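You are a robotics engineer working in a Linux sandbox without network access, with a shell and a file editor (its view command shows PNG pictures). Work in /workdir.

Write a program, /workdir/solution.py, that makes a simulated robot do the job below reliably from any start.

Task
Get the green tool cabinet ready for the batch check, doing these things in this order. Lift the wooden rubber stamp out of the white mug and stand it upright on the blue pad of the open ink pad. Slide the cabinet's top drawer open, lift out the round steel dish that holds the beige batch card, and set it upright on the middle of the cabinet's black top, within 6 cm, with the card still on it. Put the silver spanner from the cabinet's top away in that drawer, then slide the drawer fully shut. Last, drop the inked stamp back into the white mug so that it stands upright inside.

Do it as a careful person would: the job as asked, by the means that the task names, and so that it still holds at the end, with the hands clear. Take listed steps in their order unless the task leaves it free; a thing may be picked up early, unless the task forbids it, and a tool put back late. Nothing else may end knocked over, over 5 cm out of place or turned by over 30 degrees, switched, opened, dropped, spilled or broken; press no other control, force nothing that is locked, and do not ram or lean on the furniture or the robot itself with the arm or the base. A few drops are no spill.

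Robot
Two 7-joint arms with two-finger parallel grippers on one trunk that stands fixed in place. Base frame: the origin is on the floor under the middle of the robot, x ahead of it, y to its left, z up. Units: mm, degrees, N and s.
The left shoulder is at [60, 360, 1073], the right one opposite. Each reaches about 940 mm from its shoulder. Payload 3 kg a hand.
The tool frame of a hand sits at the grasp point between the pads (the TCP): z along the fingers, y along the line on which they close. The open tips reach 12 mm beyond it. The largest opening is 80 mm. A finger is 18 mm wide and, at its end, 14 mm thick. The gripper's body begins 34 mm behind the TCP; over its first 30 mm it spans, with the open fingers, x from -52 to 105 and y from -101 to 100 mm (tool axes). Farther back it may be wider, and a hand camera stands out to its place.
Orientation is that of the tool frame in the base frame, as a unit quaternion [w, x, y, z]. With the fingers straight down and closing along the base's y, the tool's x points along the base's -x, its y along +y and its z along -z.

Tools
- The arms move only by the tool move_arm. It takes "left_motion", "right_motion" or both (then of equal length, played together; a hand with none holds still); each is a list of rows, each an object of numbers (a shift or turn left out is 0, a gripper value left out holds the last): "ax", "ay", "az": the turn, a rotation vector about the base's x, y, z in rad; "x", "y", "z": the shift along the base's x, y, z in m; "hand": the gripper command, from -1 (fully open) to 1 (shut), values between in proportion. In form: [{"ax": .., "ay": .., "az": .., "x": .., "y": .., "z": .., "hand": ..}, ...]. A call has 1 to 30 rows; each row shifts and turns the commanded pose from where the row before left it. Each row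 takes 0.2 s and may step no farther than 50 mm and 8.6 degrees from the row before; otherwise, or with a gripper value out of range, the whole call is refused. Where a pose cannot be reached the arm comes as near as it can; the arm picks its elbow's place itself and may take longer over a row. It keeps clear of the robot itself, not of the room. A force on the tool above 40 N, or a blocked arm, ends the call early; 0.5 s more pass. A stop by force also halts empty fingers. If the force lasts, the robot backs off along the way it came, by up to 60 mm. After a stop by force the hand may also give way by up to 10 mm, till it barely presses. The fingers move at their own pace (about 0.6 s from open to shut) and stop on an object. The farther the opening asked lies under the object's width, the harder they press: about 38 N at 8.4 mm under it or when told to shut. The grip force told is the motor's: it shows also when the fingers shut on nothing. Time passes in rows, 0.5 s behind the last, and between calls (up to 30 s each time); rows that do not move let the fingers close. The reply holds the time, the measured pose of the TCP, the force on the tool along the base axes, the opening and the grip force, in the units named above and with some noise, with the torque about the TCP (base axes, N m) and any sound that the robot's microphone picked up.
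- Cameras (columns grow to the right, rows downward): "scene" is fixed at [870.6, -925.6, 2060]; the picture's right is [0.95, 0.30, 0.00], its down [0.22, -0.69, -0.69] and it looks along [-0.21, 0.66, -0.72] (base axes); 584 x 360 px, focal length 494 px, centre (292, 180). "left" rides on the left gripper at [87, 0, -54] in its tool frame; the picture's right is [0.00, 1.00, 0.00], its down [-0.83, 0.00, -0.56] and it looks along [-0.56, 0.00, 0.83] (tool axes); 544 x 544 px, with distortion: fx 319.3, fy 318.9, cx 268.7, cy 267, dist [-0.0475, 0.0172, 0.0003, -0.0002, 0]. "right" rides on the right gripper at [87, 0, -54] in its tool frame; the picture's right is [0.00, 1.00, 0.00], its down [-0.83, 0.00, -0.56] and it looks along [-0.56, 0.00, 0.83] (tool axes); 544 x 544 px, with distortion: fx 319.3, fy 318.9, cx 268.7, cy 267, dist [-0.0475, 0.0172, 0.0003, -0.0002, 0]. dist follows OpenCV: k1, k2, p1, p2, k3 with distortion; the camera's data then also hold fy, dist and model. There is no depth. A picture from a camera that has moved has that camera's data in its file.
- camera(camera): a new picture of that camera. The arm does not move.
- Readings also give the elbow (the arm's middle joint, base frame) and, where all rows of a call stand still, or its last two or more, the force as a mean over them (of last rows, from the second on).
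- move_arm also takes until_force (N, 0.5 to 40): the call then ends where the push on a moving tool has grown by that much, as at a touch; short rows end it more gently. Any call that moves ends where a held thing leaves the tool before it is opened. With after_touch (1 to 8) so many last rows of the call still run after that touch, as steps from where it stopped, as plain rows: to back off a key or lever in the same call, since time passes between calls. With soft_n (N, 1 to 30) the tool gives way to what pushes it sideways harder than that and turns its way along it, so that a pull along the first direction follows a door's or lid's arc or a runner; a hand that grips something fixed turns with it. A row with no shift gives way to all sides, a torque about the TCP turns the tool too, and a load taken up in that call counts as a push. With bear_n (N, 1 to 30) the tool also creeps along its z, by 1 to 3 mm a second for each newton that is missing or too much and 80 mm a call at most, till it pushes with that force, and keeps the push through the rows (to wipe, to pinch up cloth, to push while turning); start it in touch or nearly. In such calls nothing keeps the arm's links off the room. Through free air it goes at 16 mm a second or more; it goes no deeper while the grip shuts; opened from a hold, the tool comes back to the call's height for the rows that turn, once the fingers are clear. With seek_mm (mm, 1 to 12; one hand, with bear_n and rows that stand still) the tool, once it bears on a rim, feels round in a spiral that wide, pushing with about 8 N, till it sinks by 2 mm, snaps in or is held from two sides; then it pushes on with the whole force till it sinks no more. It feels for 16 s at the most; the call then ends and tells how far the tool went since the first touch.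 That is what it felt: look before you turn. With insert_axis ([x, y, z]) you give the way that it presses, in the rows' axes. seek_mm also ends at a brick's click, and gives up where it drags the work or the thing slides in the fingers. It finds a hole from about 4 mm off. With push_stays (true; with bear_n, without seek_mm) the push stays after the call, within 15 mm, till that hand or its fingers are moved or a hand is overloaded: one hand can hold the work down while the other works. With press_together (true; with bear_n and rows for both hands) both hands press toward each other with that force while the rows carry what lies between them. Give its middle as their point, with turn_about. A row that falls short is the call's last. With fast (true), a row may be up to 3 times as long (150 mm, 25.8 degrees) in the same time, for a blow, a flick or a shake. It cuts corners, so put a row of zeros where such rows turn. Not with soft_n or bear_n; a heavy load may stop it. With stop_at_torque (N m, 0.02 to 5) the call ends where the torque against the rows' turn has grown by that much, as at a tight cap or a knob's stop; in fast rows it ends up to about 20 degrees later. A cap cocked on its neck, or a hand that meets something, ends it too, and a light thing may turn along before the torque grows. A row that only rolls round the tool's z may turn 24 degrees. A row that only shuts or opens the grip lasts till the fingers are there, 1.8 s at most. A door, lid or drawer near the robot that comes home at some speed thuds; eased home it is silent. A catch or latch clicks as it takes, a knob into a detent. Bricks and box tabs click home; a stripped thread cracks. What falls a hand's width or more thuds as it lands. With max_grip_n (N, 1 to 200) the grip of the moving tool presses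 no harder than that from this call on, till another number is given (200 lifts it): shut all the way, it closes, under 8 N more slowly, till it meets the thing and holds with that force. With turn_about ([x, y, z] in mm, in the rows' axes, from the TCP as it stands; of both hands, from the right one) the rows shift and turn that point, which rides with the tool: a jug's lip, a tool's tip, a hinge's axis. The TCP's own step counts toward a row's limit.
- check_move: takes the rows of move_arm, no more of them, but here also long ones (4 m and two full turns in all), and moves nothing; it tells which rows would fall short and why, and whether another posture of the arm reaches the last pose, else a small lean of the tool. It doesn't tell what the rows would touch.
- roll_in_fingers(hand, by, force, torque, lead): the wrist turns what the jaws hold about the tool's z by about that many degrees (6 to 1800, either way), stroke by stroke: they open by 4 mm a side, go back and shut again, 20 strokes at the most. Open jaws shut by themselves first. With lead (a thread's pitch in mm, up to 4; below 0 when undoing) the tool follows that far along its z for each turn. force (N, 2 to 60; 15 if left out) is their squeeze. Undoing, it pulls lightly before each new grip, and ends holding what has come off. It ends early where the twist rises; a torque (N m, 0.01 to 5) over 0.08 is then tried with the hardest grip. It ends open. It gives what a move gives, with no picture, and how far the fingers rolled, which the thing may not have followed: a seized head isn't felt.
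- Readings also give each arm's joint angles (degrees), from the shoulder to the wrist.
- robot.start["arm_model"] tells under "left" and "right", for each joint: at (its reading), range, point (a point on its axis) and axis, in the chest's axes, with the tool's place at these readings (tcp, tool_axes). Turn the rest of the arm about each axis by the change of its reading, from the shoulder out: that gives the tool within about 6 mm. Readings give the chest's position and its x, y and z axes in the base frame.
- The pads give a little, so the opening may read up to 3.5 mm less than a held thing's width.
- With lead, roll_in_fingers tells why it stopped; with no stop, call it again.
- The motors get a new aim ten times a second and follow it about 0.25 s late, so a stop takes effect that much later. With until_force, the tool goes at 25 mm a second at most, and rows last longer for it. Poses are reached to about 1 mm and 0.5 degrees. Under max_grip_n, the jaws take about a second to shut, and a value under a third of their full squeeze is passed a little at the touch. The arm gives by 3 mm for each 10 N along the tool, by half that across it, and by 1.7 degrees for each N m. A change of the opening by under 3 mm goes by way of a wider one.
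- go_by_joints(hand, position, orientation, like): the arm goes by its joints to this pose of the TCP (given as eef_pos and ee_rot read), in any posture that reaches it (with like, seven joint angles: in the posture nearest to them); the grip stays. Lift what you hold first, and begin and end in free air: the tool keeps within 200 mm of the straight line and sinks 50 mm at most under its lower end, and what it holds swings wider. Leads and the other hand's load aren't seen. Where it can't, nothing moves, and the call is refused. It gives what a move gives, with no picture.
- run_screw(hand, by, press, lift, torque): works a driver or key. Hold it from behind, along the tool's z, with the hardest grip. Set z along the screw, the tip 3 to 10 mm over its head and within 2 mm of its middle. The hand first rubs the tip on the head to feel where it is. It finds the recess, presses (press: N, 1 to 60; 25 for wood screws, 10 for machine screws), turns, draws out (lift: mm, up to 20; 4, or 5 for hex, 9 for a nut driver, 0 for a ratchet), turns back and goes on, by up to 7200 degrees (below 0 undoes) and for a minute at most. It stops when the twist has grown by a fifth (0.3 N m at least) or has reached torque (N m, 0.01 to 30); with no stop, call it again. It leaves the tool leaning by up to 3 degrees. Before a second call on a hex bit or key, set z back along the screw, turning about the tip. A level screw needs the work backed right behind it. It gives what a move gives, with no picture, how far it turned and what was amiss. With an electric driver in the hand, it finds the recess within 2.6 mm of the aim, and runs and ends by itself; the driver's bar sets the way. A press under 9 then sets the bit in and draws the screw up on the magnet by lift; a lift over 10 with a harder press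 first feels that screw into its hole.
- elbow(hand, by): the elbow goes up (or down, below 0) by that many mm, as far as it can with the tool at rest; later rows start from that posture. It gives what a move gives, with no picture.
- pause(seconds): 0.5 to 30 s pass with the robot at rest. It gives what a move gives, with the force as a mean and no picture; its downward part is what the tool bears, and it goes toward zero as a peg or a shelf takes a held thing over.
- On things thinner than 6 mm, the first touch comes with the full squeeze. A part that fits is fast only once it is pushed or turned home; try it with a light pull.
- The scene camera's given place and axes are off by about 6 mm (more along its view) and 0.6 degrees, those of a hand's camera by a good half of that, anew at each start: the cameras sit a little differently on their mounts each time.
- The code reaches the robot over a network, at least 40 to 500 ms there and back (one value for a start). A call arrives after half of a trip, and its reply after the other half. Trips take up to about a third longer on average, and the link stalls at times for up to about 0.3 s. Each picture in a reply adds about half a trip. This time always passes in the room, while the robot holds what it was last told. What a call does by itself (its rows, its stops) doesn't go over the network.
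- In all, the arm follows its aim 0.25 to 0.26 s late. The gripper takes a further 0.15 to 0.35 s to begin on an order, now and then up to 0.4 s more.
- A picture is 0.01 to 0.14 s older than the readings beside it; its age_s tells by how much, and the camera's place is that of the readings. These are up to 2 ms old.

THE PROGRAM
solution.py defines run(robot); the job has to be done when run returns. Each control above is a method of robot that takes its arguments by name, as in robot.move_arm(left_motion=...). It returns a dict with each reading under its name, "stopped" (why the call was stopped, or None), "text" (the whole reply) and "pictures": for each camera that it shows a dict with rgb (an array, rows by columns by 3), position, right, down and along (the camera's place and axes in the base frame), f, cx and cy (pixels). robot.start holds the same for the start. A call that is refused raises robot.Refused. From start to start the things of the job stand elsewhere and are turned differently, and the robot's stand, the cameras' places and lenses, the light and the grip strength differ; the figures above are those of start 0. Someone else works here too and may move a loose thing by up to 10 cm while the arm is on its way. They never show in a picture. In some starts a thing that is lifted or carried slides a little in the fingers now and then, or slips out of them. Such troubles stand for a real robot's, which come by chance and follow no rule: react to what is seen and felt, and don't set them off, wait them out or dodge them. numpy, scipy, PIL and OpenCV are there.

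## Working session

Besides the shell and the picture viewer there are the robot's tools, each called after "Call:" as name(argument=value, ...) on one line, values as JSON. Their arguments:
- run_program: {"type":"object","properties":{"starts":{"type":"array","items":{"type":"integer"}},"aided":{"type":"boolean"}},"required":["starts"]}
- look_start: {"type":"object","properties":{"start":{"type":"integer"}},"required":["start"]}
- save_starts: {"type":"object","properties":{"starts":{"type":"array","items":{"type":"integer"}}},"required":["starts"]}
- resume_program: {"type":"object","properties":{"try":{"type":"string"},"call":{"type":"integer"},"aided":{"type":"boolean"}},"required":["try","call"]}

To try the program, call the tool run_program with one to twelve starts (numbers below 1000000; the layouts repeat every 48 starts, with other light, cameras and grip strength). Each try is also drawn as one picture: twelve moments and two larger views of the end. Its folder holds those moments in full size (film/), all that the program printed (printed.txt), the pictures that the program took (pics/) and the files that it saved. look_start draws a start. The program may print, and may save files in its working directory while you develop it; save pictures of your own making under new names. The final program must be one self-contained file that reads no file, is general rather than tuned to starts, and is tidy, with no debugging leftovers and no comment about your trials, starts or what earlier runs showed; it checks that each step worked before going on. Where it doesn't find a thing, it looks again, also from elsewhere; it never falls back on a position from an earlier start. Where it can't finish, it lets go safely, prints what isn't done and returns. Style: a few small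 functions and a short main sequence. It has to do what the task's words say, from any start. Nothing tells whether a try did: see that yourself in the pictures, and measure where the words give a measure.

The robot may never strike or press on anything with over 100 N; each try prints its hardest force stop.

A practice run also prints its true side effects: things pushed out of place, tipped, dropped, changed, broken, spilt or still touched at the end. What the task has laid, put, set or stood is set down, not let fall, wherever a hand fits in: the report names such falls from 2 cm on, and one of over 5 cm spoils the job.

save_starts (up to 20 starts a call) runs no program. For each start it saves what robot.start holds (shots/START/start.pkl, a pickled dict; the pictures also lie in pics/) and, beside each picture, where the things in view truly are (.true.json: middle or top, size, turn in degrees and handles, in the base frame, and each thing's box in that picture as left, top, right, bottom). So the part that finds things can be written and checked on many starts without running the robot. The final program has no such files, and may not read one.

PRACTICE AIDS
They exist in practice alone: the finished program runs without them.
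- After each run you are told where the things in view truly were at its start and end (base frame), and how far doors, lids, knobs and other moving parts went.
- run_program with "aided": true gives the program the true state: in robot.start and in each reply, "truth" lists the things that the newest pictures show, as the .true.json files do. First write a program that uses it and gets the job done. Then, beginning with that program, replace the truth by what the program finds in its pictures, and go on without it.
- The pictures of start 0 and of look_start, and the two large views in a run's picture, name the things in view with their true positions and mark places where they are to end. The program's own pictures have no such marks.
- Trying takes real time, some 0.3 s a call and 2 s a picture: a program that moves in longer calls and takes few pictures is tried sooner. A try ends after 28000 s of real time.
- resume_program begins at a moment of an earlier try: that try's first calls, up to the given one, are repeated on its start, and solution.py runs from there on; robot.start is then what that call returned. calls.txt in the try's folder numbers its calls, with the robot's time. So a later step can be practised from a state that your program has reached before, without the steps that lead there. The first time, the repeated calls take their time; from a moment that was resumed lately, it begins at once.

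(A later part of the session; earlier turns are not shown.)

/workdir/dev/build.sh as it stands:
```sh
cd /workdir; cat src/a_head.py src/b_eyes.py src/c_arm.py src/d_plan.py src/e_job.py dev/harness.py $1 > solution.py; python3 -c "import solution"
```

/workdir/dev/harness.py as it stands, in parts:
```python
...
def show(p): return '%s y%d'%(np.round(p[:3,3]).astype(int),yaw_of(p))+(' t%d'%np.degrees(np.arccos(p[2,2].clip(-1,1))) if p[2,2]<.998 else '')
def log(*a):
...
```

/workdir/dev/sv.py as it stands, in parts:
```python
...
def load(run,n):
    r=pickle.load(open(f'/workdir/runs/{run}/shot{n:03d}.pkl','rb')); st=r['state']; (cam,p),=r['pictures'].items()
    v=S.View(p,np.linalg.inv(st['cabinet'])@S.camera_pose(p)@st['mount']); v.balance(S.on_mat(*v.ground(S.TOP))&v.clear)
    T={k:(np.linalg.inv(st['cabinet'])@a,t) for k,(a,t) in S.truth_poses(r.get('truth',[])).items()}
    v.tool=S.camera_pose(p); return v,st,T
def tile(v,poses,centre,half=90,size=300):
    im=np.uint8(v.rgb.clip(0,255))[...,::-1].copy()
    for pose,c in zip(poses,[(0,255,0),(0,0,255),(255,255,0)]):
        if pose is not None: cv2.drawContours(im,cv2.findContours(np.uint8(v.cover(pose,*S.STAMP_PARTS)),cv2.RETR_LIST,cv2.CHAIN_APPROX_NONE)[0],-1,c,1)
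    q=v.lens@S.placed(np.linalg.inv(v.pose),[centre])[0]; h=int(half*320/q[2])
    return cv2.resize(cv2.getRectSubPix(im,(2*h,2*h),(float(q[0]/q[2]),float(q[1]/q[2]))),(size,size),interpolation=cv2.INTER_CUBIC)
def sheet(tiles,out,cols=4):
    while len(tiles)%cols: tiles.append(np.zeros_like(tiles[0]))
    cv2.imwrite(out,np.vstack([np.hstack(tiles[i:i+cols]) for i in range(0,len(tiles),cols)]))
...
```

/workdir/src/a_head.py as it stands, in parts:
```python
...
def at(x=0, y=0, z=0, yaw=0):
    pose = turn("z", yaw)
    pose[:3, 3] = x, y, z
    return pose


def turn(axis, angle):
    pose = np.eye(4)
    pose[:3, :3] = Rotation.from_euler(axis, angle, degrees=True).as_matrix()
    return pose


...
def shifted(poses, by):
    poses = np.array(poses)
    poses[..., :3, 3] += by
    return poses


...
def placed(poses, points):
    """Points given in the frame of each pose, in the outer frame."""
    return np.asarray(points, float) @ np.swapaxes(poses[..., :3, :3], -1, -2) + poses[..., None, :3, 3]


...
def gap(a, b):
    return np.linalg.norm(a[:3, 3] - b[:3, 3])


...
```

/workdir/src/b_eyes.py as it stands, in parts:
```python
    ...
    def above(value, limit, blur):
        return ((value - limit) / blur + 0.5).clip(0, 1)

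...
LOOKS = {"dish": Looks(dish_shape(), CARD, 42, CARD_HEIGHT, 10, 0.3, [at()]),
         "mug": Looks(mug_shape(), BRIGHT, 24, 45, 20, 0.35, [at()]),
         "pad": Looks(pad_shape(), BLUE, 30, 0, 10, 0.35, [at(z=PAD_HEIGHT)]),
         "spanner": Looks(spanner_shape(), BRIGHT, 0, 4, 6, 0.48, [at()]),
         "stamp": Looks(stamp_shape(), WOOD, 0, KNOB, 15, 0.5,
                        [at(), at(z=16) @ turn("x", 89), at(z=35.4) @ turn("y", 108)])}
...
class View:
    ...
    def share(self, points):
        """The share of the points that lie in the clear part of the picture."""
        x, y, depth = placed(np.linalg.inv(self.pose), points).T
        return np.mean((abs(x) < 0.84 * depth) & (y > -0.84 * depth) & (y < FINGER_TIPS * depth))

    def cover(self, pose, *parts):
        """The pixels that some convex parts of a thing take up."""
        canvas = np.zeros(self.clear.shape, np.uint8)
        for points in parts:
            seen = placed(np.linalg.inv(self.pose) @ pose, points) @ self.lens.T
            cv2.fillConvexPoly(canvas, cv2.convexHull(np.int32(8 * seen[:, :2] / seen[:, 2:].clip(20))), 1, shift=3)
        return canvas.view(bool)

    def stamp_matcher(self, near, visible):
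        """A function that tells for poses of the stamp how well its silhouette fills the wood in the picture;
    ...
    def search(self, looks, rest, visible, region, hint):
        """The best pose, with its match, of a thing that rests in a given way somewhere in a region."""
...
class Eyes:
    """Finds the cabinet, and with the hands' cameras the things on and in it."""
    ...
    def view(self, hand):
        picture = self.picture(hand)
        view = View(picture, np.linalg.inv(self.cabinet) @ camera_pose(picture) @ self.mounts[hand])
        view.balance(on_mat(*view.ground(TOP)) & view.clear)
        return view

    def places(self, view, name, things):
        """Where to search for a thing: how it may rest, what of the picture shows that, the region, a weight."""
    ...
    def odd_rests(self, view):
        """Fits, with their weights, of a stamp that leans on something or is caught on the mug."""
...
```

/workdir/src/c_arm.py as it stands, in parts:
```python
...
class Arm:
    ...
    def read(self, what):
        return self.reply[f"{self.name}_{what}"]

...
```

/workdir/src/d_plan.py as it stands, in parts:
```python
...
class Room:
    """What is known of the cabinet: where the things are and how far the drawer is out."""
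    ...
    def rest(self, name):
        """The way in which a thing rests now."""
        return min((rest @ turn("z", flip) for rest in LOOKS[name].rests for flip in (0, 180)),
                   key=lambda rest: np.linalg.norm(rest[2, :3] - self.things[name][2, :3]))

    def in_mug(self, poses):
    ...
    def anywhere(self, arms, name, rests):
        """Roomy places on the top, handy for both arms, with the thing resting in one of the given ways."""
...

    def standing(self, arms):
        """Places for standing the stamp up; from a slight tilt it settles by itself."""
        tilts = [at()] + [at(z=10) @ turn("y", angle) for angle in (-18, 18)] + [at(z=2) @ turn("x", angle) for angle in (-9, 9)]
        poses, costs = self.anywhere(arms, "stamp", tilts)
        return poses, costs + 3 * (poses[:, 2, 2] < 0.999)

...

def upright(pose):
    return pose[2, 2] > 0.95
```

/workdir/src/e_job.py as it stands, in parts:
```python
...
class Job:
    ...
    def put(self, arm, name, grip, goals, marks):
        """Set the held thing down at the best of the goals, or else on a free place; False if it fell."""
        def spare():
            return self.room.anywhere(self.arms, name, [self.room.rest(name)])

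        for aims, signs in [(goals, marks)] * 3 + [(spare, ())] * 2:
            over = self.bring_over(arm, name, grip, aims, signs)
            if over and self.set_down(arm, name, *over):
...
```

```bash
cd /workdir && python3 - <<'E'
def sub(f,a,b):
    s=open(f).read(); assert s.count(a)==1,(f,a,s.count(a)); open(f,'w').write(s.replace(a,b))
P='src/d_plan.py'; J='src/e_job.py'
sub(J,'''        def spare():
            return self.room.anywhere(self.arms, name, [self.room.rest(name)])

        for aims, signs in [(goals, marks)] * 3 + [(spare, ())] * 2:
''','''        for aims, signs in [(goals, marks)] * 3 + [(lambda: self.room.spare(self.arms, name), ())] * 2:
''')
sub(P,'''        return min((rest @ turn("z", flip) for rest in LOOKS[name].rests for flip in (0, 180)),
                   key=lambda rest: np.linalg.norm(rest[2, :3] - self.things[name][2, :3]))
''','''        return min(all_rests(name), key=lambda rest: np.linalg.norm(rest[2, :3] - self.things[name][2, :3]))
''')
sub(P,'''    def standing(self, arms):''','''    def spare(self, arms, name):
        """Places for setting a thing down anyhow, if possible upright."""
        poses, costs = self.anywhere(arms, name, all_rests(name))
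        return poses, costs + 10 * (poses[:, 2, 2] < 0.9)

    def standing(self, arms):''')
sub(P,'''def upright(pose):''','''def all_rests(name):
    return [rest @ turn("z", flip) for rest in LOOKS[name].rests for flip in (0, 180)]


def upright(pose):''')
E
sh dev/build.sh && time python3 dev/odd.py all 014_start0 014_start24 014_start25 014_start4 015_start11 015_start29 015_start37 015_start40 015_start41
```

```text
014_start0 5 unseen [np.float64(0.37)] dist 589 tilt 0
014_start24 5 unseen [np.float64(0.44)] dist 585 tilt 0
014_start24 235 0.74 dist 193 tilt 0 knob err [-25.  -3. -46.] ang 108 [-87 225 995] y16 t108
014_start25 5 0.51 dist 498 tilt 0 knob err [ 2. -3. -3.] ang 43 [ -59 -227  978] y129 t43
014_start25 192 unseen [np.float64(0.44)] dist 239 tilt 0
014_start4 9 unseen [np.float64(0.48)] dist 513 tilt 0
015_start11 5 unseen [np.float64(0.46)] dist 496 tilt 0
015_start11 152 0.75 dist 674 tilt 0 knob err [ 26.  14. -21.] ang 2 [171 273 953] y-3
015_start29 5 unseen [np.float64(0.5)] dist 505 tilt 0
015_start29 134 0.76 dist 644 tilt 0 knob err [ 22.   7. -16.] ang 1 [172 146 958] y-154
015_start37 5 0.53 dist 505 tilt 0 knob err [ 4. -5. -2.] ang 31 [ -66 -221  971] y118 t31
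015_start37 126 0.76 dist 597 tilt 0 knob err [ 18.  13. -18.] ang 3 [ 36 296 956] y3 t3
015_start40 5 unseen [np.float64(0.43)] dist 556 tilt 0
015_start40 118 0.76 dist 638 tilt 0 knob err [-27.  -8. -46.] ang 108 [ 181   88 1009] y9 t108
015_start40 134 0.83 dist 609 tilt 74 knob err [-11.   4.   1.] ang 15 [ 46  98 990] y94 t89
015_start40 147 0.82 dist 601 tilt 74 knob err [-11.   4.   1.] ang 14 [ 46  98 990] y96 t89
015_start40 160 0.83 dist 601 tilt 74 knob err [-11.   4.   1.] ang 15 [ 46  97 990] y99 t89
015_start40 173 0.83 dist 599 tilt 74 knob err [-10.   3.  -0.] ang 18 [ 45  96 990] y101 t89
015_start40 186 0.84 dist 597 tilt 74 knob err [-10.   4.  -0.] ang 15 [ 44  96 990] y103 t89
015_start40 190 0.83 dist 226 tilt 74 knob err [-4.  1. -0.] ang 14 [ 51  91 990] y106 t89
015_start40 222 unseen [np.float64(0.49)] dist 244 tilt 0
015_start41 5 0.51 dist 505 tilt 0 knob err [ 6. -7. -9.] ang 43 [ -63 -231  972] y114 t43
74 median [193.    1.3   0.    0.9   0.2] 90% [226.1   3.2   1.2   1.    0.8]
29 median [574.1   4.9   1.2   0.8   0.7] 90% [635.7  28.   34.    0.9   0.8]
real	0m50.957s
user	0m50.735s
sys	0m0.695s
```

```bash
cd /workdir && for p in "014_start24 235" "014_start25 192" "015_start11 152" "015_start29 134" "015_start37 126" "015_start40 118" "015_start40 134" "015_start40 222"; do set -- $p; echo == $p; grep -A6 "^#$2 camera" runs/$1/log.txt | grep "see" | cut -c1-200; done; cat dev/sv.py
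```

```text
== 014_start24 235
   see pad 0.72 [109 201 974] y-6 err [-1.3 -0.4  0. ]
   see stamp! 0.94 [-119  213  960] y3 err [-0.6  0.8  0. ]
== 014_start25 192
   see dish 0.68 [ -1  -2 960] y-36 err [ 1.2 -1.4 -0. ]
   see mug 0.58 [ -94 -204  960] y-3 err [ 2.1 -4.2  0. ]
   see stamp! 0.48 [-118  118  960] y21 err [ 1.2 -1.2  0. ]
== 015_start11 152
   see dish! 0.70 [ -3   0 960] y-114 err [-0.4 -1.2 -0. ]
   see mug! 0.62 [ -67 -140  960] y0 err [ 2.4 -1.9 -0. ]
   see pad 0.65 [158 257 974] y167 err [-1.7 -0.8 -0. ]
   see stamp! 0.79 [143 259 974] y0 err [-3.7 -1.5 -0. ]
== 015_start29 134
   see dish! 0.76 [  2   4 960] y0 err [ 1.  -0.4  0. ]
   see mug! 0.67 [ -67 -171  960] y0 err [ 3.3 -0.4  0. ]
   see pad 0.84 [155 138 974] y28 err [1.6 0.1 0. ]
   see stamp! 0.76 [150 140 974] y27 err [-1.8  0.2  0. ]
== 015_start37 126
   see dish! 0.73 [  1   5 960] y-2 err [-0.6 -0.1 -0. ]
   see mug! 0.68 [ -98 -200  960] y0 err [ 0.6 -0.3 -0. ]
   see pad 0.77 [ 20 279 974] y174 err [-0.1 -0.5 -0. ]
   see stamp! 0.78 [ 18 279 974] y4 err [-0.4 -1.  -0. ]
== 015_start40 118
   see dish! 0.74 [ -5   0 960] y-1 err [-3.9 -1.6 -0. ]
   see mug! 0.61 [ -18 -201  960] y0 err [-2.2 -2.8 -0. ]
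   see pad 0.84 [149  80 974] y4 err [-3.5 -2.7 -0. ]
   see stamp! 0.73 [143  82 974] y-170 err [-6.2 -3.7 -0. ] WRONG true [149  86 974] y-167 tilt 0
== 015_start40 134
   see dish 0.73 [ -5   4 960] y-1 err [-3.7  2.6 -0. ]
   see mug 0.64 [ -18 -195  960] y-1 err [-2.5  2.9 -0. ]
   see pad 0.74 [147  86 974] y5 err [-6.6  2.6 -0. ] WRONG true [154  83 974] y4 tilt 0
   see stamp! 0.81 [ 46  98 990] y94 t89 err [-13.8   7.7  16.5] WRONG true [ 60  90 973] y97 t74 tilt 74
== 015_start40 222
   see dish 0.67 [  0   0 960] y-2 err [ 1.9 -1.3 -0. ]
   see mug 0.50 [ -13 -203  960] y-3 err [ 2.7 -5.4 -0. ] WRONG true [ -16 -198  960] y0 tilt 0
   see pad 0.33 [155  82 974] y5 err [ 1.9 -1.5 -0. ]
   see stamp! 0.58 [-120  207  960] y24 err [ 1.6 -2.1 -0. ]
import sys,pickle,cv2,numpy as np
sys.path.insert(0,'/workdir'); import solution as S
S.log=lambda *a:None
def load(run,n):
    r=pickle.load(open(f'/workdir/runs/{run}/shot{n:03d}.pkl','rb')); st=r['state']; (cam,p),=r['pictures'].items()
    v=S.View(p,np.linalg.inv(st['cabinet'])@S.camera_pose(p)@st['mount']); v.balance(S.on_mat(*v.ground(S.TOP))&v.clear)
    T={k:(np.linalg.inv(st['cabinet'])@a,t) for k,(a,t) in S.truth_poses(r.get('truth',[])).items()}
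    v.tool=S.camera_pose(p); return v,st,T
def tile(v,poses,centre,half=90,size=300):
    im=np.uint8(v.rgb.clip(0,255))[...,::-1].copy()
    for pose,c in zip(poses,[(0,255,0),(0,0,255),(255,255,0)]):
        if pose is not None: cv2.drawContours(im,cv2.findContours(np.uint8(v.cover(pose,*S.STAMP_PARTS)),cv2.RETR_LIST,cv2.CHAIN_APPROX_NONE)[0],-1,c,1)
    q=v.lens@S.placed(np.linalg.inv(v.pose),[centre])[0]; h=int(half*320/q[2])
    return cv2.resize(cv2.getRectSubPix(im,(2*h,2*h),(float(q[0]/q[2]),float(q[1]/q[2]))),(size,size),interpolation=cv2.INTER_CUBIC)
def sheet(tiles,out,cols=4):
    while len(tiles)%cols: tiles.append(np.zeros_like(tiles[0]))
    cv2.imwrite(out,np.vstack([np.hstack(tiles[i:i+cols]) for i in range(0,len(tiles),cols)]))
if __name__=='__main__':
    tiles=[]
    for a in sys.argv[1:]:
        run,ids=a.split(':')
        for n in ids.split(','):
            v,st,T=load(run,int(n)); tiles.append(tile(v,[],S.placed(T['stamp'][0],[[0,0,35]])[0],80))
    sheet(tiles,'/tmp/m.png')
```

View /tmp/m.png

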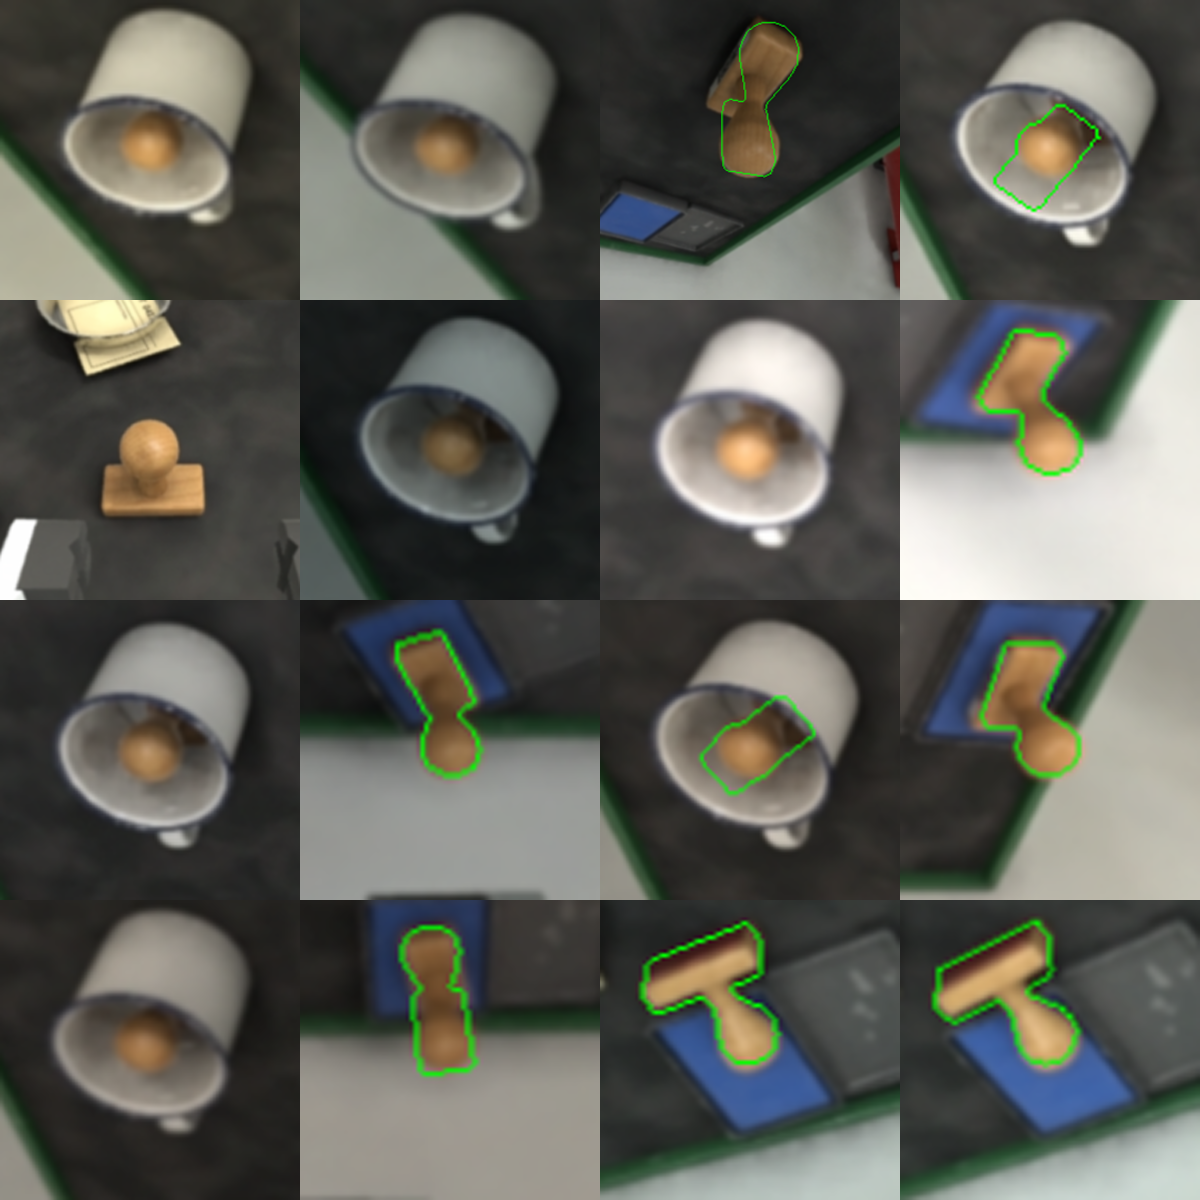

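```bash
cd /workdir && cat > dev/one.py <<'E'
import sys; sys.path.insert(0,'/workdir/dev')
from sv import *
tiles=[]
for a in sys.argv[1:]:
    run,n=a.split(':'); v,st,T=load(run,int(n))
    e=S.Eyes.__new__(S.Eyes); e.room=S.Room(); e.room.things={k:p for k,p in st['things'].items() if k!='stamp'}; e.room.drawer=st['drawer']
    tr=T['stamp'][0]; print(a,'true',S.show(tr),'%.2f'%v.stamp_matcher(tr,v.clear)([tr])[0], 'share',v.share(S.placed(tr,S.LOOKS['stamp'].shape[:,:3])))
    for *place,w in e.places(v,'stamp',e.room.things):
        p,s=v.search(S.LOOKS['stamp'],*place,None)
        if s: print('   ',S.show(p),'%.2f'%s,w)
    for p,s,w in e.odd_rests(v): print('   odd',S.show(p),'%.2f'%s)
    tiles.append(tile(v,[tr],S.placed(tr,[[0,0,35]])[0],70))
    rgb=v.rgb; v.rgb=np.dstack([v.maps[S.WOOD],v.maps[S.BRIGHT],v.clear*0.3])*255; tiles.append(tile(v,[],S.placed(tr,[[0,0,35]])[0],70))
sheet(tiles,'/tmp/m.png')
E
python3 dev/one.py 014_start24:235 014_start25:192 015_start40:222 015_start11:152 015_start40:118 015_start40:190
```

```text
014_start24:235 true [-118  212  960] y0 0.72 share 1.0
    [-119  213  960] y3 0.73 1
    [-74 253 976] y-45 t89 0.40 1
    [-87 225 995] y16 t108 0.74 1
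   odd [-120  214  962] y-176 0.78
014_start25:192 true [-120  119  960] y29 0.92 share 0.6842105263157895
    [-118  118  960] y21 0.89 1
    [-70 144 976] y-34 t89 0.00 1
    [-127  122  995] y146 t108 0.43 1
   odd [-119  120  961] y-149 0.92
015_start40:222 true [-121  209  960] y0 0.89 share 0.7397660818713451
    [-120  207  960] y162 0.88 1
    [-176  185  976] y84 t89 -0.25 1
    [-136  232  995] y107 t108 0.63 1
   odd [-119  208  961] y-179 0.94
015_start11:152 true [147 260 974] y168 0.77 share 1.0
    [143 259 974] y0 0.74 1
    [146 254 990] y122 t89 0.36 1
    [241 242 976] y-155 t89 0.04 1
    [ 179  273 1009] y16 t108 0.61 1
   odd [171 273 953] y-3 0.83
015_start40:118 true [149  86 974] y-167 0.75 share 1.0
    [143  82 974] y9 0.73 1
    [179 107 990] y-61 t89 0.19 1
    [ 181   88 1009] y9 t108 0.76 1
   odd [168  87 957] y11 0.82
015_start40:190 true [ 57  88 975] y107 t74 0.84 share 1.0
    [ 79 101 960] y-51 0.39 1
    [ 51  91 990] y106 t89 0.83 1
    [109 123 976] y-36 t89 0.24 1
    [  53  108 1009] y179 t108 0.38 1
    [119 106 995] y-4 t108 0.34 1
   odd [ 51  91 980] y95 t73 0.86
```

View /tmp/m.png

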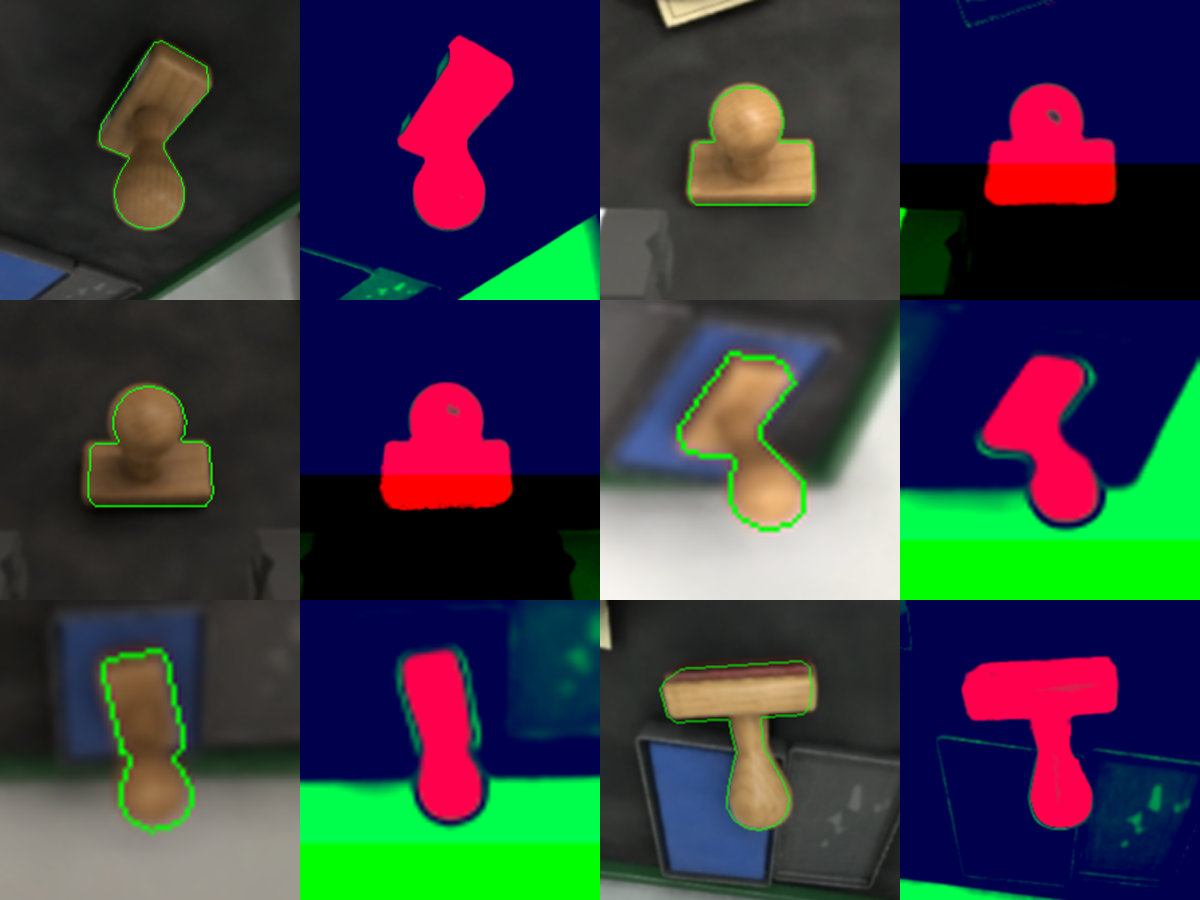

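```bash
cd /workdir && cat > /tmp/c.py <<'E'
import sys; sys.path.insert(0,'/workdir/dev')
from sv import *
for a in ['014_start24:235','015_start40:190','014_start25:192','015_start11:152','015_start40:222']:
    run,n=a.split(':'); v,st,T=load(run,int(n)); tr=T['stamp'][0]
    logs=np.log(v.rgb+4); g=(np.ptp(logs,axis=2)<.35)&(logs.mean(2)<np.percentile(logs.mean(2),30)); mat=np.median(v.rgb[g],0)
    r,g,b=np.moveaxis(np.log((v.rgb+4)/(mat+4)),-1,0); w=v.maps[S.WOOD]>.5; c=cv2.dilate(np.uint8(v.cover(tr,*S.STAMP_PARTS)),np.ones((9,9)))>0
    for nm,m in (('in',w&c),('out',w&~c)):
        if m.sum(): print(a,nm,m.sum(),'r-g',np.percentile((r-g)[m],[5,25,50,90,97]).round(2).tolist(),'g-b',np.percentile((g-b)[m],[3,10,50,75,95]).round(2).tolist())
E
python3 /tmp/c.py
```

```text
014_start24:235 in 6627 r-g [0.24, 0.29, 0.3, 0.34, 0.35] g-b [0.26, 0.33, 0.42, 0.45, 0.51]
014_start24:235 out 6447 r-g [0.46, 0.94, 1.13, 1.69, 1.78] g-b [0.01, 0.02, 0.07, 0.16, 0.42]
015_start40:190 in 7299 r-g [0.23, 0.26, 0.27, 0.56, 0.64] g-b [0.02, 0.05, 0.35, 0.39, 0.41]
015_start40:190 out 20 r-g [0.21, 0.22, 0.24, 0.26, 0.27] g-b [0.26, 0.3, 0.33, 0.34, 0.38]
014_start25:192 in 3758 r-g [0.22, 0.25, 0.27, 0.3, 0.32] g-b [0.26, 0.31, 0.38, 0.41, 0.45]
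015_start11:152 in 564 r-g [0.23, 0.26, 0.28, 0.32, 0.32] g-b [0.2, 0.26, 0.37, 0.4, 0.43]
015_start11:152 out 1483 r-g [0.46, 0.71, 0.96, 1.6, 1.63] g-b [0.0, 0.02, 0.05, 0.19, 0.34]
015_start40:222 in 3798 r-g [0.22, 0.25, 0.27, 0.3, 0.31] g-b [0.26, 0.3, 0.37, 0.4, 0.46]
015_start40:222 out 904 r-g [0.19, 0.21, 0.26, 0.35, 0.4] g-b [0.22, 0.26, 0.38, 0.57, 0.92]
```

```bash
cd /workdir && cat > dev/ed.py <<'E'
def sub(f,a,b):
    f={'A':'src/a_head.py','B':'src/b_eyes.py','C':'src/c_arm.py','P':'src/d_plan.py','J':'src/e_job.py','H':'dev/harness.py'}.get(f,f)
    s=open('/workdir/'+f).read(); assert s.count(a)==1,(f,a,s.count(a)); open('/workdir/'+f,'w').write(s.replace(a,b))
E
python3 - <<'E'
import sys; sys.path.insert(0,'dev')
from ed import sub
sub('B','''                       plain * above(-abs(light - 1.8), -0.6, 0.4), above(b - r, 0.55, 0.5) * (1 - green), wood, card])''',
'''                       plain * above(-abs(light - 1.8), -0.6, 0.4), above(b - r, 0.55, 0.5) * (1 - green),
                       wood * above(g - r, -0.72, 0.1), card])''')
sub('B','''        return [(pose, score, 0.9) for pose, score in fits[:1] + [fit for fit in fits[1:] if gap(fit[0], mug @ at(z=70)) < 65]]''',
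'''        return [(pose, score, 0.95 - gap(pose, view.pose) / 5000) for pose, score in fits
                if pose is fits[0][0] or gap(pose, mug @ at(z=70)) < 65]''')
sub('J','''        tools.append(shifted(tools[-1], -100 * tools[-1][:3, 2] * [1, 1, 0] + [0, 0, 15]))''',
'''        back = 100 + 60 * max(tools[0][2, 0], 0)
        tools.append(shifted(tools[-1], -back * tools[0][:3, 2] * [1, 1, 0] + [0, 0, 15]))''')
E
sh dev/build.sh; python3 dev/odd.py all 014_start24 015_start11 015_start29 015_start37 015_start40 016_start2 016_start6 016_start41 | grep -v " 5 "
```

```text
015_start40 118 0.76 dist 638 tilt 0 knob err [-27.  -8. -46.] ang 108 [ 181   88 1009] y9 t108
015_start40 134 0.82 dist 609 tilt 74 knob err [-11.   4.   1.] ang 15 [ 46  98 990] y93 t89
015_start40 147 0.82 dist 601 tilt 74 knob err [-11.   5.   1.] ang 14 [ 45  98 990] y96 t89
015_start40 160 0.82 dist 601 tilt 74 knob err [-11.   5.   1.] ang 15 [ 45  97 990] y99 t89
015_start40 173 0.83 dist 599 tilt 74 knob err [-10.   3.  -0.] ang 18 [ 45  96 990] y101 t89
015_start40 186 0.84 dist 597 tilt 74 knob err [-10.   4.  -0.] ang 14 [ 44  96 990] y104 t89
015_start40 190 0.83 dist 226 tilt 74 knob err [-4.  1. -0.] ang 14 [ 51  91 990] y106 t89
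015_start40 222 unseen [np.float64(0.49)] dist 244 tilt 0
016_start2 6 unseen [np.float64(0.43)] dist 543 tilt 0
016_start2 10 1.07 dist 194 tilt 0 knob err [ 2. -5. -0.] ang 0 [-108 -205  964] y-165
016_start2 228 unseen [np.float64(0.08)] dist 156 tilt 0
016_start2 235 unseen [np.float64(0.09)] dist 148 tilt 0
016_start2 263 unseen [np.float64(0.02)] dist 157 tilt 0
016_start2 270 0.54 dist 146 tilt 0 knob err [ -9. -20. -78.] ang 21 [ -98 -201  966] y-72 t21
016_start2 298 unseen [np.float64(0.02)] dist 158 tilt 0
016_start2 311 unseen [np.float64(0.42)] dist 248 tilt 0
016_start2 319 unseen [np.float64(0.24)] dist 124 tilt 0
016_start2 326 unseen [np.float64(0.03)] dist 157 tilt 0
016_start2 339 0.57 dist 241 tilt 0 knob err [ 17. -39. -77.] ang 133 [ -72 -191 1067] y116 t133
016_start2 345 unseen [0] dist 221 tilt 0
016_start6 24 0.77 dist 226 tilt 79 knob err [0. 2. 6.] ang 4 [-162  145  977] y-79 t75
016_start6 32 0.62 dist 248 tilt 79 knob err [ 5.  2. 15.] ang 2 [-158  148  987] y-96 t77
016_start6 40 0.57 dist 249 tilt 79 knob err [33. 13. 34.] ang 70 [-178  139  960] y106 t14
016_start6 48 0.80 dist 196 tilt 79 knob err [-0. -2.  6.] ang 2 [-163  145  978] y-78 t76
016_start6 53 0.59 dist 248 tilt 79 knob err [ 4.  1. 11.] ang 1 [-159  147  984] y-124 t78
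016_start6 62 0.80 dist 195 tilt 79 knob err [-0. -2.  6.] ang 3 [-163  145  978] y-78 t76
016_start6 68 0.77 dist 223 tilt 79 knob err [1. 0. 7.] ang 4 [-162  145  977] y-79 t75
016_start6 85 0.80 dist 200 tilt 79 knob err [-0. -1.  7.] ang 3 [-163  145  977] y-77 t76
016_start6 90 0.79 dist 211 tilt 79 knob err [1. 1. 8.] ang 3 [-161  146  979] y-78 t75
016_start6 103 0.80 dist 196 tilt 79 knob err [-0. -1.  7.] ang 3 [-164  145  978] y-76 t75
016_start6 109 0.56 dist 243 tilt 79 knob err [30. -4. 34.] ang 61 [-175  143  962] y-86 t20
016_start6 117 0.80 dist 198 tilt 79 knob err [-0. -1.  6.] ang 3 [-163  145  978] y-77 t76
016_start6 122 0.83 dist 186 tilt 79 knob err [-2.  1.  5.] ang 4 [-165  147  976] y-78 t75
016_start6 127 0.80 dist 197 tilt 79 knob err [-1.  1.  7.] ang 4 [-164  146  978] y-77 t75
016_start6 133 0.83 dist 213 tilt 79 knob err [-3. -1.  4.] ang 3 [-166  145  976] y-77 t76
016_start6 214 0.89 dist 219 tilt 98 knob err [ 3.  4. -9.] ang 9 [-172 -276  995] y58 t108
016_start6 279 unseen [0] dist 1597 tilt 89
016_start6 282 unseen [0] dist 1639 tilt 89
016_start6 285 unseen [0] dist 1513 tilt 89
016_start6 287 unseen [0] dist 1595 tilt 89
016_start6 290 unseen [0] dist 1657 tilt 89
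016_start6 293 unseen [0] dist 1517 tilt 89
016_start6 296 unseen [0] dist 1809 tilt 89
016_start6 299 unseen [0] dist 1709 tilt 89
016_start6 302 unseen [0] dist 1714 tilt 89
016_start41 169 0.84 dist 588 tilt 89 knob err [-47.   4.  46.] ang 90 [ 154 -148  960] y80
016_start41 284 0.70 dist 501 tilt 79 knob err [-5. -6. 10.] ang 10 [-176   55  974] y-112 t69
016_start41 287 0.71 dist 547 tilt 79 knob err [-5. -7.  7.] ang 8 [-175   54  974] y-111 t71
016_start41 292 0.71 dist 508 tilt 79 knob err [-5. -4.  9.] ang 8 [-176   56  974] y-112 t70
016_start41 296 0.68 dist 280 tilt 79 knob err [ 2. -5. 13.] ang 3 [-168   52  991] y-127 t82
016_start41 299 0.74 dist 535 tilt 79 knob err [ 36. -46. -10.] ang 150 [-223   86  995] y124 t108
016_start41 303 0.75 dist 234 tilt 79 knob err [ 2. -0.  8.] ang 7 [-170   57  975] y-116 t72
016_start41 308 0.75 dist 234 tilt 79 knob err [ 1. -0.  7.] ang 6 [-171   57  976] y-115 t73
016_start41 315 0.73 dist 539 tilt 79 knob err [ 35. -47. -10.] ang 153 [-225   86  995] y125 t108
016_start41 319 0.74 dist 237 tilt 79 knob err [ 3. -1.  8.] ang 6 [-170   57  976] y-117 t72
016_start41 324 0.63 dist 258 tilt 79 knob err [ 35. -19.  33.] ang 72 [-184   63  958] y-118 t6
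016_start41 327 0.73 dist 540 tilt 79 knob err [ 36. -47. -10.] ang 153 [-224   86  995] y125 t108
016_start41 331 0.75 dist 235 tilt 79 knob err [ 3. -0.  8.] ang 6 [-171   57  976] y-116 t73
016_start41 336 0.65 dist 251 tilt 79 knob err [ 7. -2. 10.] ang 10 [-168   55  974] y-120 t69
016_start41 339 0.73 dist 540 tilt 79 knob err [ 36. -47. -10.] ang 154 [-225   85  995] y126 t108
016_start41 343 0.74 dist 235 tilt 79 knob err [ 3. -1.  8.] ang 6 [-170   58  975] y-117 t72
016_start41 353 0.64 dist 260 tilt 79 knob err [ 18. -15.  31.] ang 20 [-160   46  985] y-160 t58
016_start41 356 0.74 dist 536 tilt 79 knob err [ 35. -47. -10.] ang 152 [-224   87  995] y124 t108
016_start41 360 0.75 dist 234 tilt 79 knob err [ 2. -1.  8.] ang 6 [-171   57  976] y-117 t72
016_start41 365 0.80 dist 200 tilt 79 knob err [-2. -0.  7.] ang 4 [-174   58  977] y-116 t74
016_start41 382 0.72 dist 540 tilt 79 knob err [ 35. -46. -10.] ang 150 [-225   87  995] y124 t108
016_start41 406 0.74 dist 237 tilt 79 knob err [2. 0. 8.] ang 6 [-171   58  976] y-117 t73
147 median [201.1   2.2   1.    0.9   0.3] 90% [242.    8.2   6.2   1.    0.8]
74 median [527.9   4.1   3.2   0.8   0.7] 90% [600.4  41.7  75.6   0.8   0.7]
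```

Call:
run_program(starts=[41,11,18,25,10,30], aided=true)

```text
start 41: the program ran to its end; ended at 175 s after 80 calls; force stops 0; side effects: none; picture: runs/017_start41/film.png
truly, at the start (base frame, mm): rubber stamp middle [718.0, 293.0, 1003.0], turned 45.0 degrees; ink pad top [621.0, 671.0, 974.0], turned 69.0 degrees; top tool cabinet drawer middle [579.0, 438.0, 872.0], slid to 0.0 (shut 0.0, open 375.0); tool cabinet top top [649.0, 508.0, 960.0], turned -45.0 degrees; spanner middle [575.0, 394.0, 964.0], turned 128.0 degrees; enamel mug middle [728.0, 304.0, 1000.0], turned 45.0 degrees
truly, at the end (base frame, mm): rubber stamp middle [620.0, 669.0, 1013.0], turned 69.0 degrees; ink pad top [621.0, 671.0, 974.0], turned 69.0 degrees; top tool cabinet drawer middle [458.0, 316.0, 872.0], slid to 171.6 (shut 0.0, open 375.0); tool cabinet top top [649.0, 508.0, 960.0], turned -45.0 degrees; spanner middle [575.0, 394.0, 964.0], turned 128.0 degrees; enamel mug middle [728.0, 304.0, 1000.0], turned 45.0 degrees; ink pad middle [587.0, 684.0, 968.0], turned 69.0 degrees
truly, parts that move: top tool cabinet drawer slides from 0 (shut) to 375 (open) mm: 0 at the start, 0 to 171.6 on the way, 171.6 at the end; second tool cabinet drawer slides from 0 (shut) to 375 (open) mm: 0 at the start, 0 to 0 on the way, 0 at the end; third tool cabinet drawer slides from 0 (shut) to 375 (open) mm: 0 at the start, 0 to 0 on the way, 0 at the end; fourth tool cabinet drawer slides from 0 (shut) to 375 (open) mm: 0 at the start, 0 to 0 on the way, 0 at the end
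Stopped: I can't find the dish. Not done: set the dish on the middle of the top; put the spanner in the drawer; shut the drawer; put the stamp back in the mug

start 11: the program ran to its end; ended at 539 s after 259 calls; force stops 1, the hardest at 40 N; side effects: none; picture: runs/017_start11/film.png
truly, at the start (base frame, mm): rubber stamp middle [750.0, -190.0, 1003.0], turned 0.0 degrees; ink pad top [977.0, 207.0, 974.0], turned 168.0 degrees; top tool cabinet drawer middle [719.0, -50.0, 872.0], slid to 0.0 (shut 0.0, open 375.0); tool cabinet top top [818.0, -50.0, 960.0], turned -90.0 degrees; spanner middle [709.0, 108.0, 964.0], turned -84.0 degrees; enamel mug middle [765.0, -190.0, 1000.0], turned 0.0 degrees
truly, at the end (base frame, mm): rubber stamp middle [749.0, -191.0, 1003.0], turned 171.0 degrees; ink pad top [976.0, 208.0, 974.0], turned 168.0 degrees; top tool cabinet drawer middle [719.0, -50.0, 872.0], slid to -0.0 (shut 0.0, open 375.0); steel parts dish middle [816.0, -50.0, 977.0], turned -117.0 degrees; tool cabinet top top [818.0, -50.0, 960.0], turned -90.0 degrees; enamel mug middle [765.0, -190.0, 1000.0], turned 0.0 degrees
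truly, parts that move: top tool cabinet drawer slides from 0 (shut) to 375 (open) mm: 0 at the start, 0 to 362.9 on the way, -0 at the end; second tool cabinet drawer slides from 0 (shut) to 375 (open) mm: 0 at the start, 0 to 0 on the way, 0 at the end; third tool cabinet drawer slides from 0 (shut) to 375 (open) mm: 0 at the start, 0 to 0 on the way, 0 at the end; fourth tool cabinet drawer slides from 0 (shut) to 375 (open) mm: 0 at the start, 0 to 0 on the way, 0 at the end

start 18: the program ran to its end; ended at 339 s after 174 calls; force stops 0; side effects: none; picture: runs/017_start18/film.png
truly, at the start (base frame, mm): rubber stamp middle [747.0, -200.0, 1003.0], turned 0.0 degrees; ink pad top [817.0, 153.0, 974.0], turned -79.0 degrees; top tool cabinet drawer middle [769.0, 0.0, 872.0], slid to 0.0 (shut 0.0, open 375.0); tool cabinet top top [868.0, 0.0, 960.0], turned -90.0 degrees; spanner middle [667.0, -30.0, 964.0], turned 90.0 degrees; enamel mug middle [762.0, -200.0, 1000.0], turned 0.0 degrees
truly, at the end (base frame, mm): rubber stamp middle [749.0, -203.0, 1003.0], turned 46.0 degrees; ink pad top [818.0, 153.0, 974.0], turned -79.0 degrees; top tool cabinet drawer middle [769.0, 0.0, 872.0], slid to -0.0 (shut 0.0, open 375.0); steel parts dish middle [868.0, -4.0, 977.0], turned -142.0 degrees; tool cabinet top top [868.0, 0.0, 960.0], turned -90.0 degrees; enamel mug middle [762.0, -200.0, 1000.0], turned 0.0 degrees; rubber mallet middle [420.0, -778.0, 929.0], turned 85.0 degrees
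truly, parts that move: top tool cabinet drawer slides from 0 (shut) to 375 (open) mm: 0 at the start, 0 to 364.4 on the way, -0 at the end; second tool cabinet drawer slides from 0 (shut) to 375 (open) mm: 0 at the start, 0 to 0 on the way, 0 at the end; third tool cabinet drawer slides from 0 (shut) to 375 (open) mm: 0 at the start, 0 to 0 on the way, 0 at the end; fourth tool cabinet drawer slides from 0 (shut) to 375 (open) mm: 0 at the start, 0 to 0 on the way, 0 at the end

start 25: the program ran to its end; ended at 553 s after 283 calls; force stops 0; side effects: stamp on the floor; picture: runs/017_start25/film.png
truly, at the start (base frame, mm): rubber stamp middle [720.0, -300.0, 1003.0], turned 0.0 degrees; ink pad top [890.0, 102.0, 974.0], turned 73.0 degrees; top tool cabinet drawer middle [719.0, -100.0, 872.0], slid to 0.0 (shut 0.0, open 375.0); tool cabinet top top [818.0, -100.0, 960.0], turned -90.0 degrees; spanner middle [616.0, -170.0, 964.0], turned -83.0 degrees; enamel mug middle [735.0, -300.0, 1000.0], turned 0.0 degrees
truly, at the end (base frame, mm): ink pad top [890.0, 102.0, 974.0], turned 73.0 degrees; top tool cabinet drawer middle [719.0, -100.0, 872.0], slid to -0.0 (shut 0.0, open 375.0); steel parts dish middle [816.0, -99.0, 977.0], turned 0.0 degrees; tool cabinet top top [818.0, -100.0, 960.0], turned -90.0 degrees; enamel mug middle [736.0, -295.0, 1000.0], turned -4.0 degrees
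truly, parts that move: top tool cabinet drawer slides from 0 (shut) to 375 (open) mm: 0 at the start, 0 to 365.8 on the way, -0 at the end; second tool cabinet drawer slides from 0 (shut) to 375 (open) mm: 0 at the start, 0 to 0 on the way, 0 at the end; third tool cabinet drawer slides from 0 (shut) to 375 (open) mm: 0 at the start, 0 to 0 on the way, 0 at the end; fourth tool cabinet drawer slides from 0 (shut) to 375 (open) mm: 0 at the start, 0 to 0 on the way, 0 at the end
Stopped: I can't find the stamp. Not done: put the stamp back in the mug

start 10: the program did not end by itself; ended at 104 s after 50 calls; force stops 0; side effects: cabinet drawer6 is still touched; picture: runs/017_start10/film.png
truly, at the start (base frame, mm): rubber stamp middle [717.0, 414.0, 1003.0], turned 45.0 degrees; ink pad top [433.0, 681.0, 974.0], turned -144.0 degrees; top tool cabinet drawer middle [579.0, 509.0, 872.0], slid to 0.0 (shut 0.0, open 375.0); tool cabinet top top [649.0, 578.0, 960.0], turned -45.0 degrees; spanner middle [529.0, 438.0, 964.0], turned 134.0 degrees; enamel mug middle [728.0, 425.0, 1000.0], turned 45.0 degrees; ink pad middle [454.0, 652.0, 968.0], turned -144.0 degrees
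truly, at the end (base frame, mm): rubber stamp middle [432.0, 679.0, 1013.0], turned -144.0 degrees; ink pad top [433.0, 681.0, 974.0], turned -144.0 degrees; top tool cabinet drawer middle [421.0, 350.0, 872.0], slid to 224.4 (shut 0.0, open 375.0); steel parts dish middle [273.0, 432.0, 870.0], turned -56.0 degrees; tool cabinet top top [649.0, 578.0, 960.0], turned -45.0 degrees; spanner middle [529.0, 438.0, 964.0], turned 134.0 degrees; top tool cabinet drawer inside top [484.0, 413.0, 852.0], turned -45.0 degrees; enamel mug middle [728.0, 425.0, 1000.0], turned 45.0 degrees; green sole unit middle [458.0, -670.0, 921.0], turned 135.0 degrees
truly, parts that move: top tool cabinet drawer slides from 0 (shut) to 375 (open) mm: 0 at the start, 0 to 224.5 on the way, 224.4 at the end; second tool cabinet drawer slides from 0 (shut) to 375 (open) mm: 0 at the start, 0 to 0 on the way, 0 at the end; third tool cabinet drawer slides from 0 (shut) to 375 (open) mm: 0 at the start, 0 to 0 on the way, 0 at the end; fourth tool cabinet drawer slides from 0 (shut) to 375 (open) mm: 0 at the start, 0 to 0 on the way, 0 at the end

start 30: the program ran to its end; ended at 359 s after 170 calls; force stops 0; side effects: none; picture: runs/017_start30/film.png
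truly, at the start (base frame, mm): rubber stamp middle [692.0, 439.0, 1003.0], turned 45.0 degrees; ink pad top [588.0, 854.0, 974.0], turned -164.0 degrees; top tool cabinet drawer middle [579.0, 508.0, 872.0], slid to 0.0 (shut 0.0, open 375.0); tool cabinet top top [649.0, 578.0, 960.0], turned -45.0 degrees; spanner middle [521.0, 464.0, 964.0], turned -46.0 degrees; enamel mug middle [703.0, 450.0, 1000.0], turned 45.0 degrees
truly, at the end (base frame, mm): rubber stamp middle [693.0, 440.0, 1003.0], turned 74.0 degrees; ink pad top [588.0, 854.0, 974.0], turned -164.0 degrees; top tool cabinet drawer middle [579.0, 508.0, 872.0], slid to -0.0 (shut 0.0, open 375.0); steel parts dish middle [652.0, 573.0, 977.0], turned 95.0 degrees; tool cabinet top top [649.0, 578.0, 960.0], turned -45.0 degrees; enamel mug middle [705.0, 449.0, 1000.0], turned 45.0 degrees; batch card middle [652.0, 573.0, 974.0], turned 95.0 degrees; green sole unit middle [458.0, -670.0, 921.0], turned 135.0 degrees
truly, parts that move: top tool cabinet drawer slides from 0 (shut) to 375 (open) mm: 0 at the start, 0 to 225.1 on the way, -0 at the end; second tool cabinet drawer slides from 0 (shut) to 375 (open) mm: 0 at the start, 0 to 0 on the way, 0 at the end; third tool cabinet drawer slides from 0 (shut) to 375 (open) mm: 0 at the start, 0 to 0 on the way, 0 at the end; fourth tool cabinet drawer slides from 0 (shut) to 375 (open) mm: 0 at the start, 0 to 0 on the way, 0 at the end
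```

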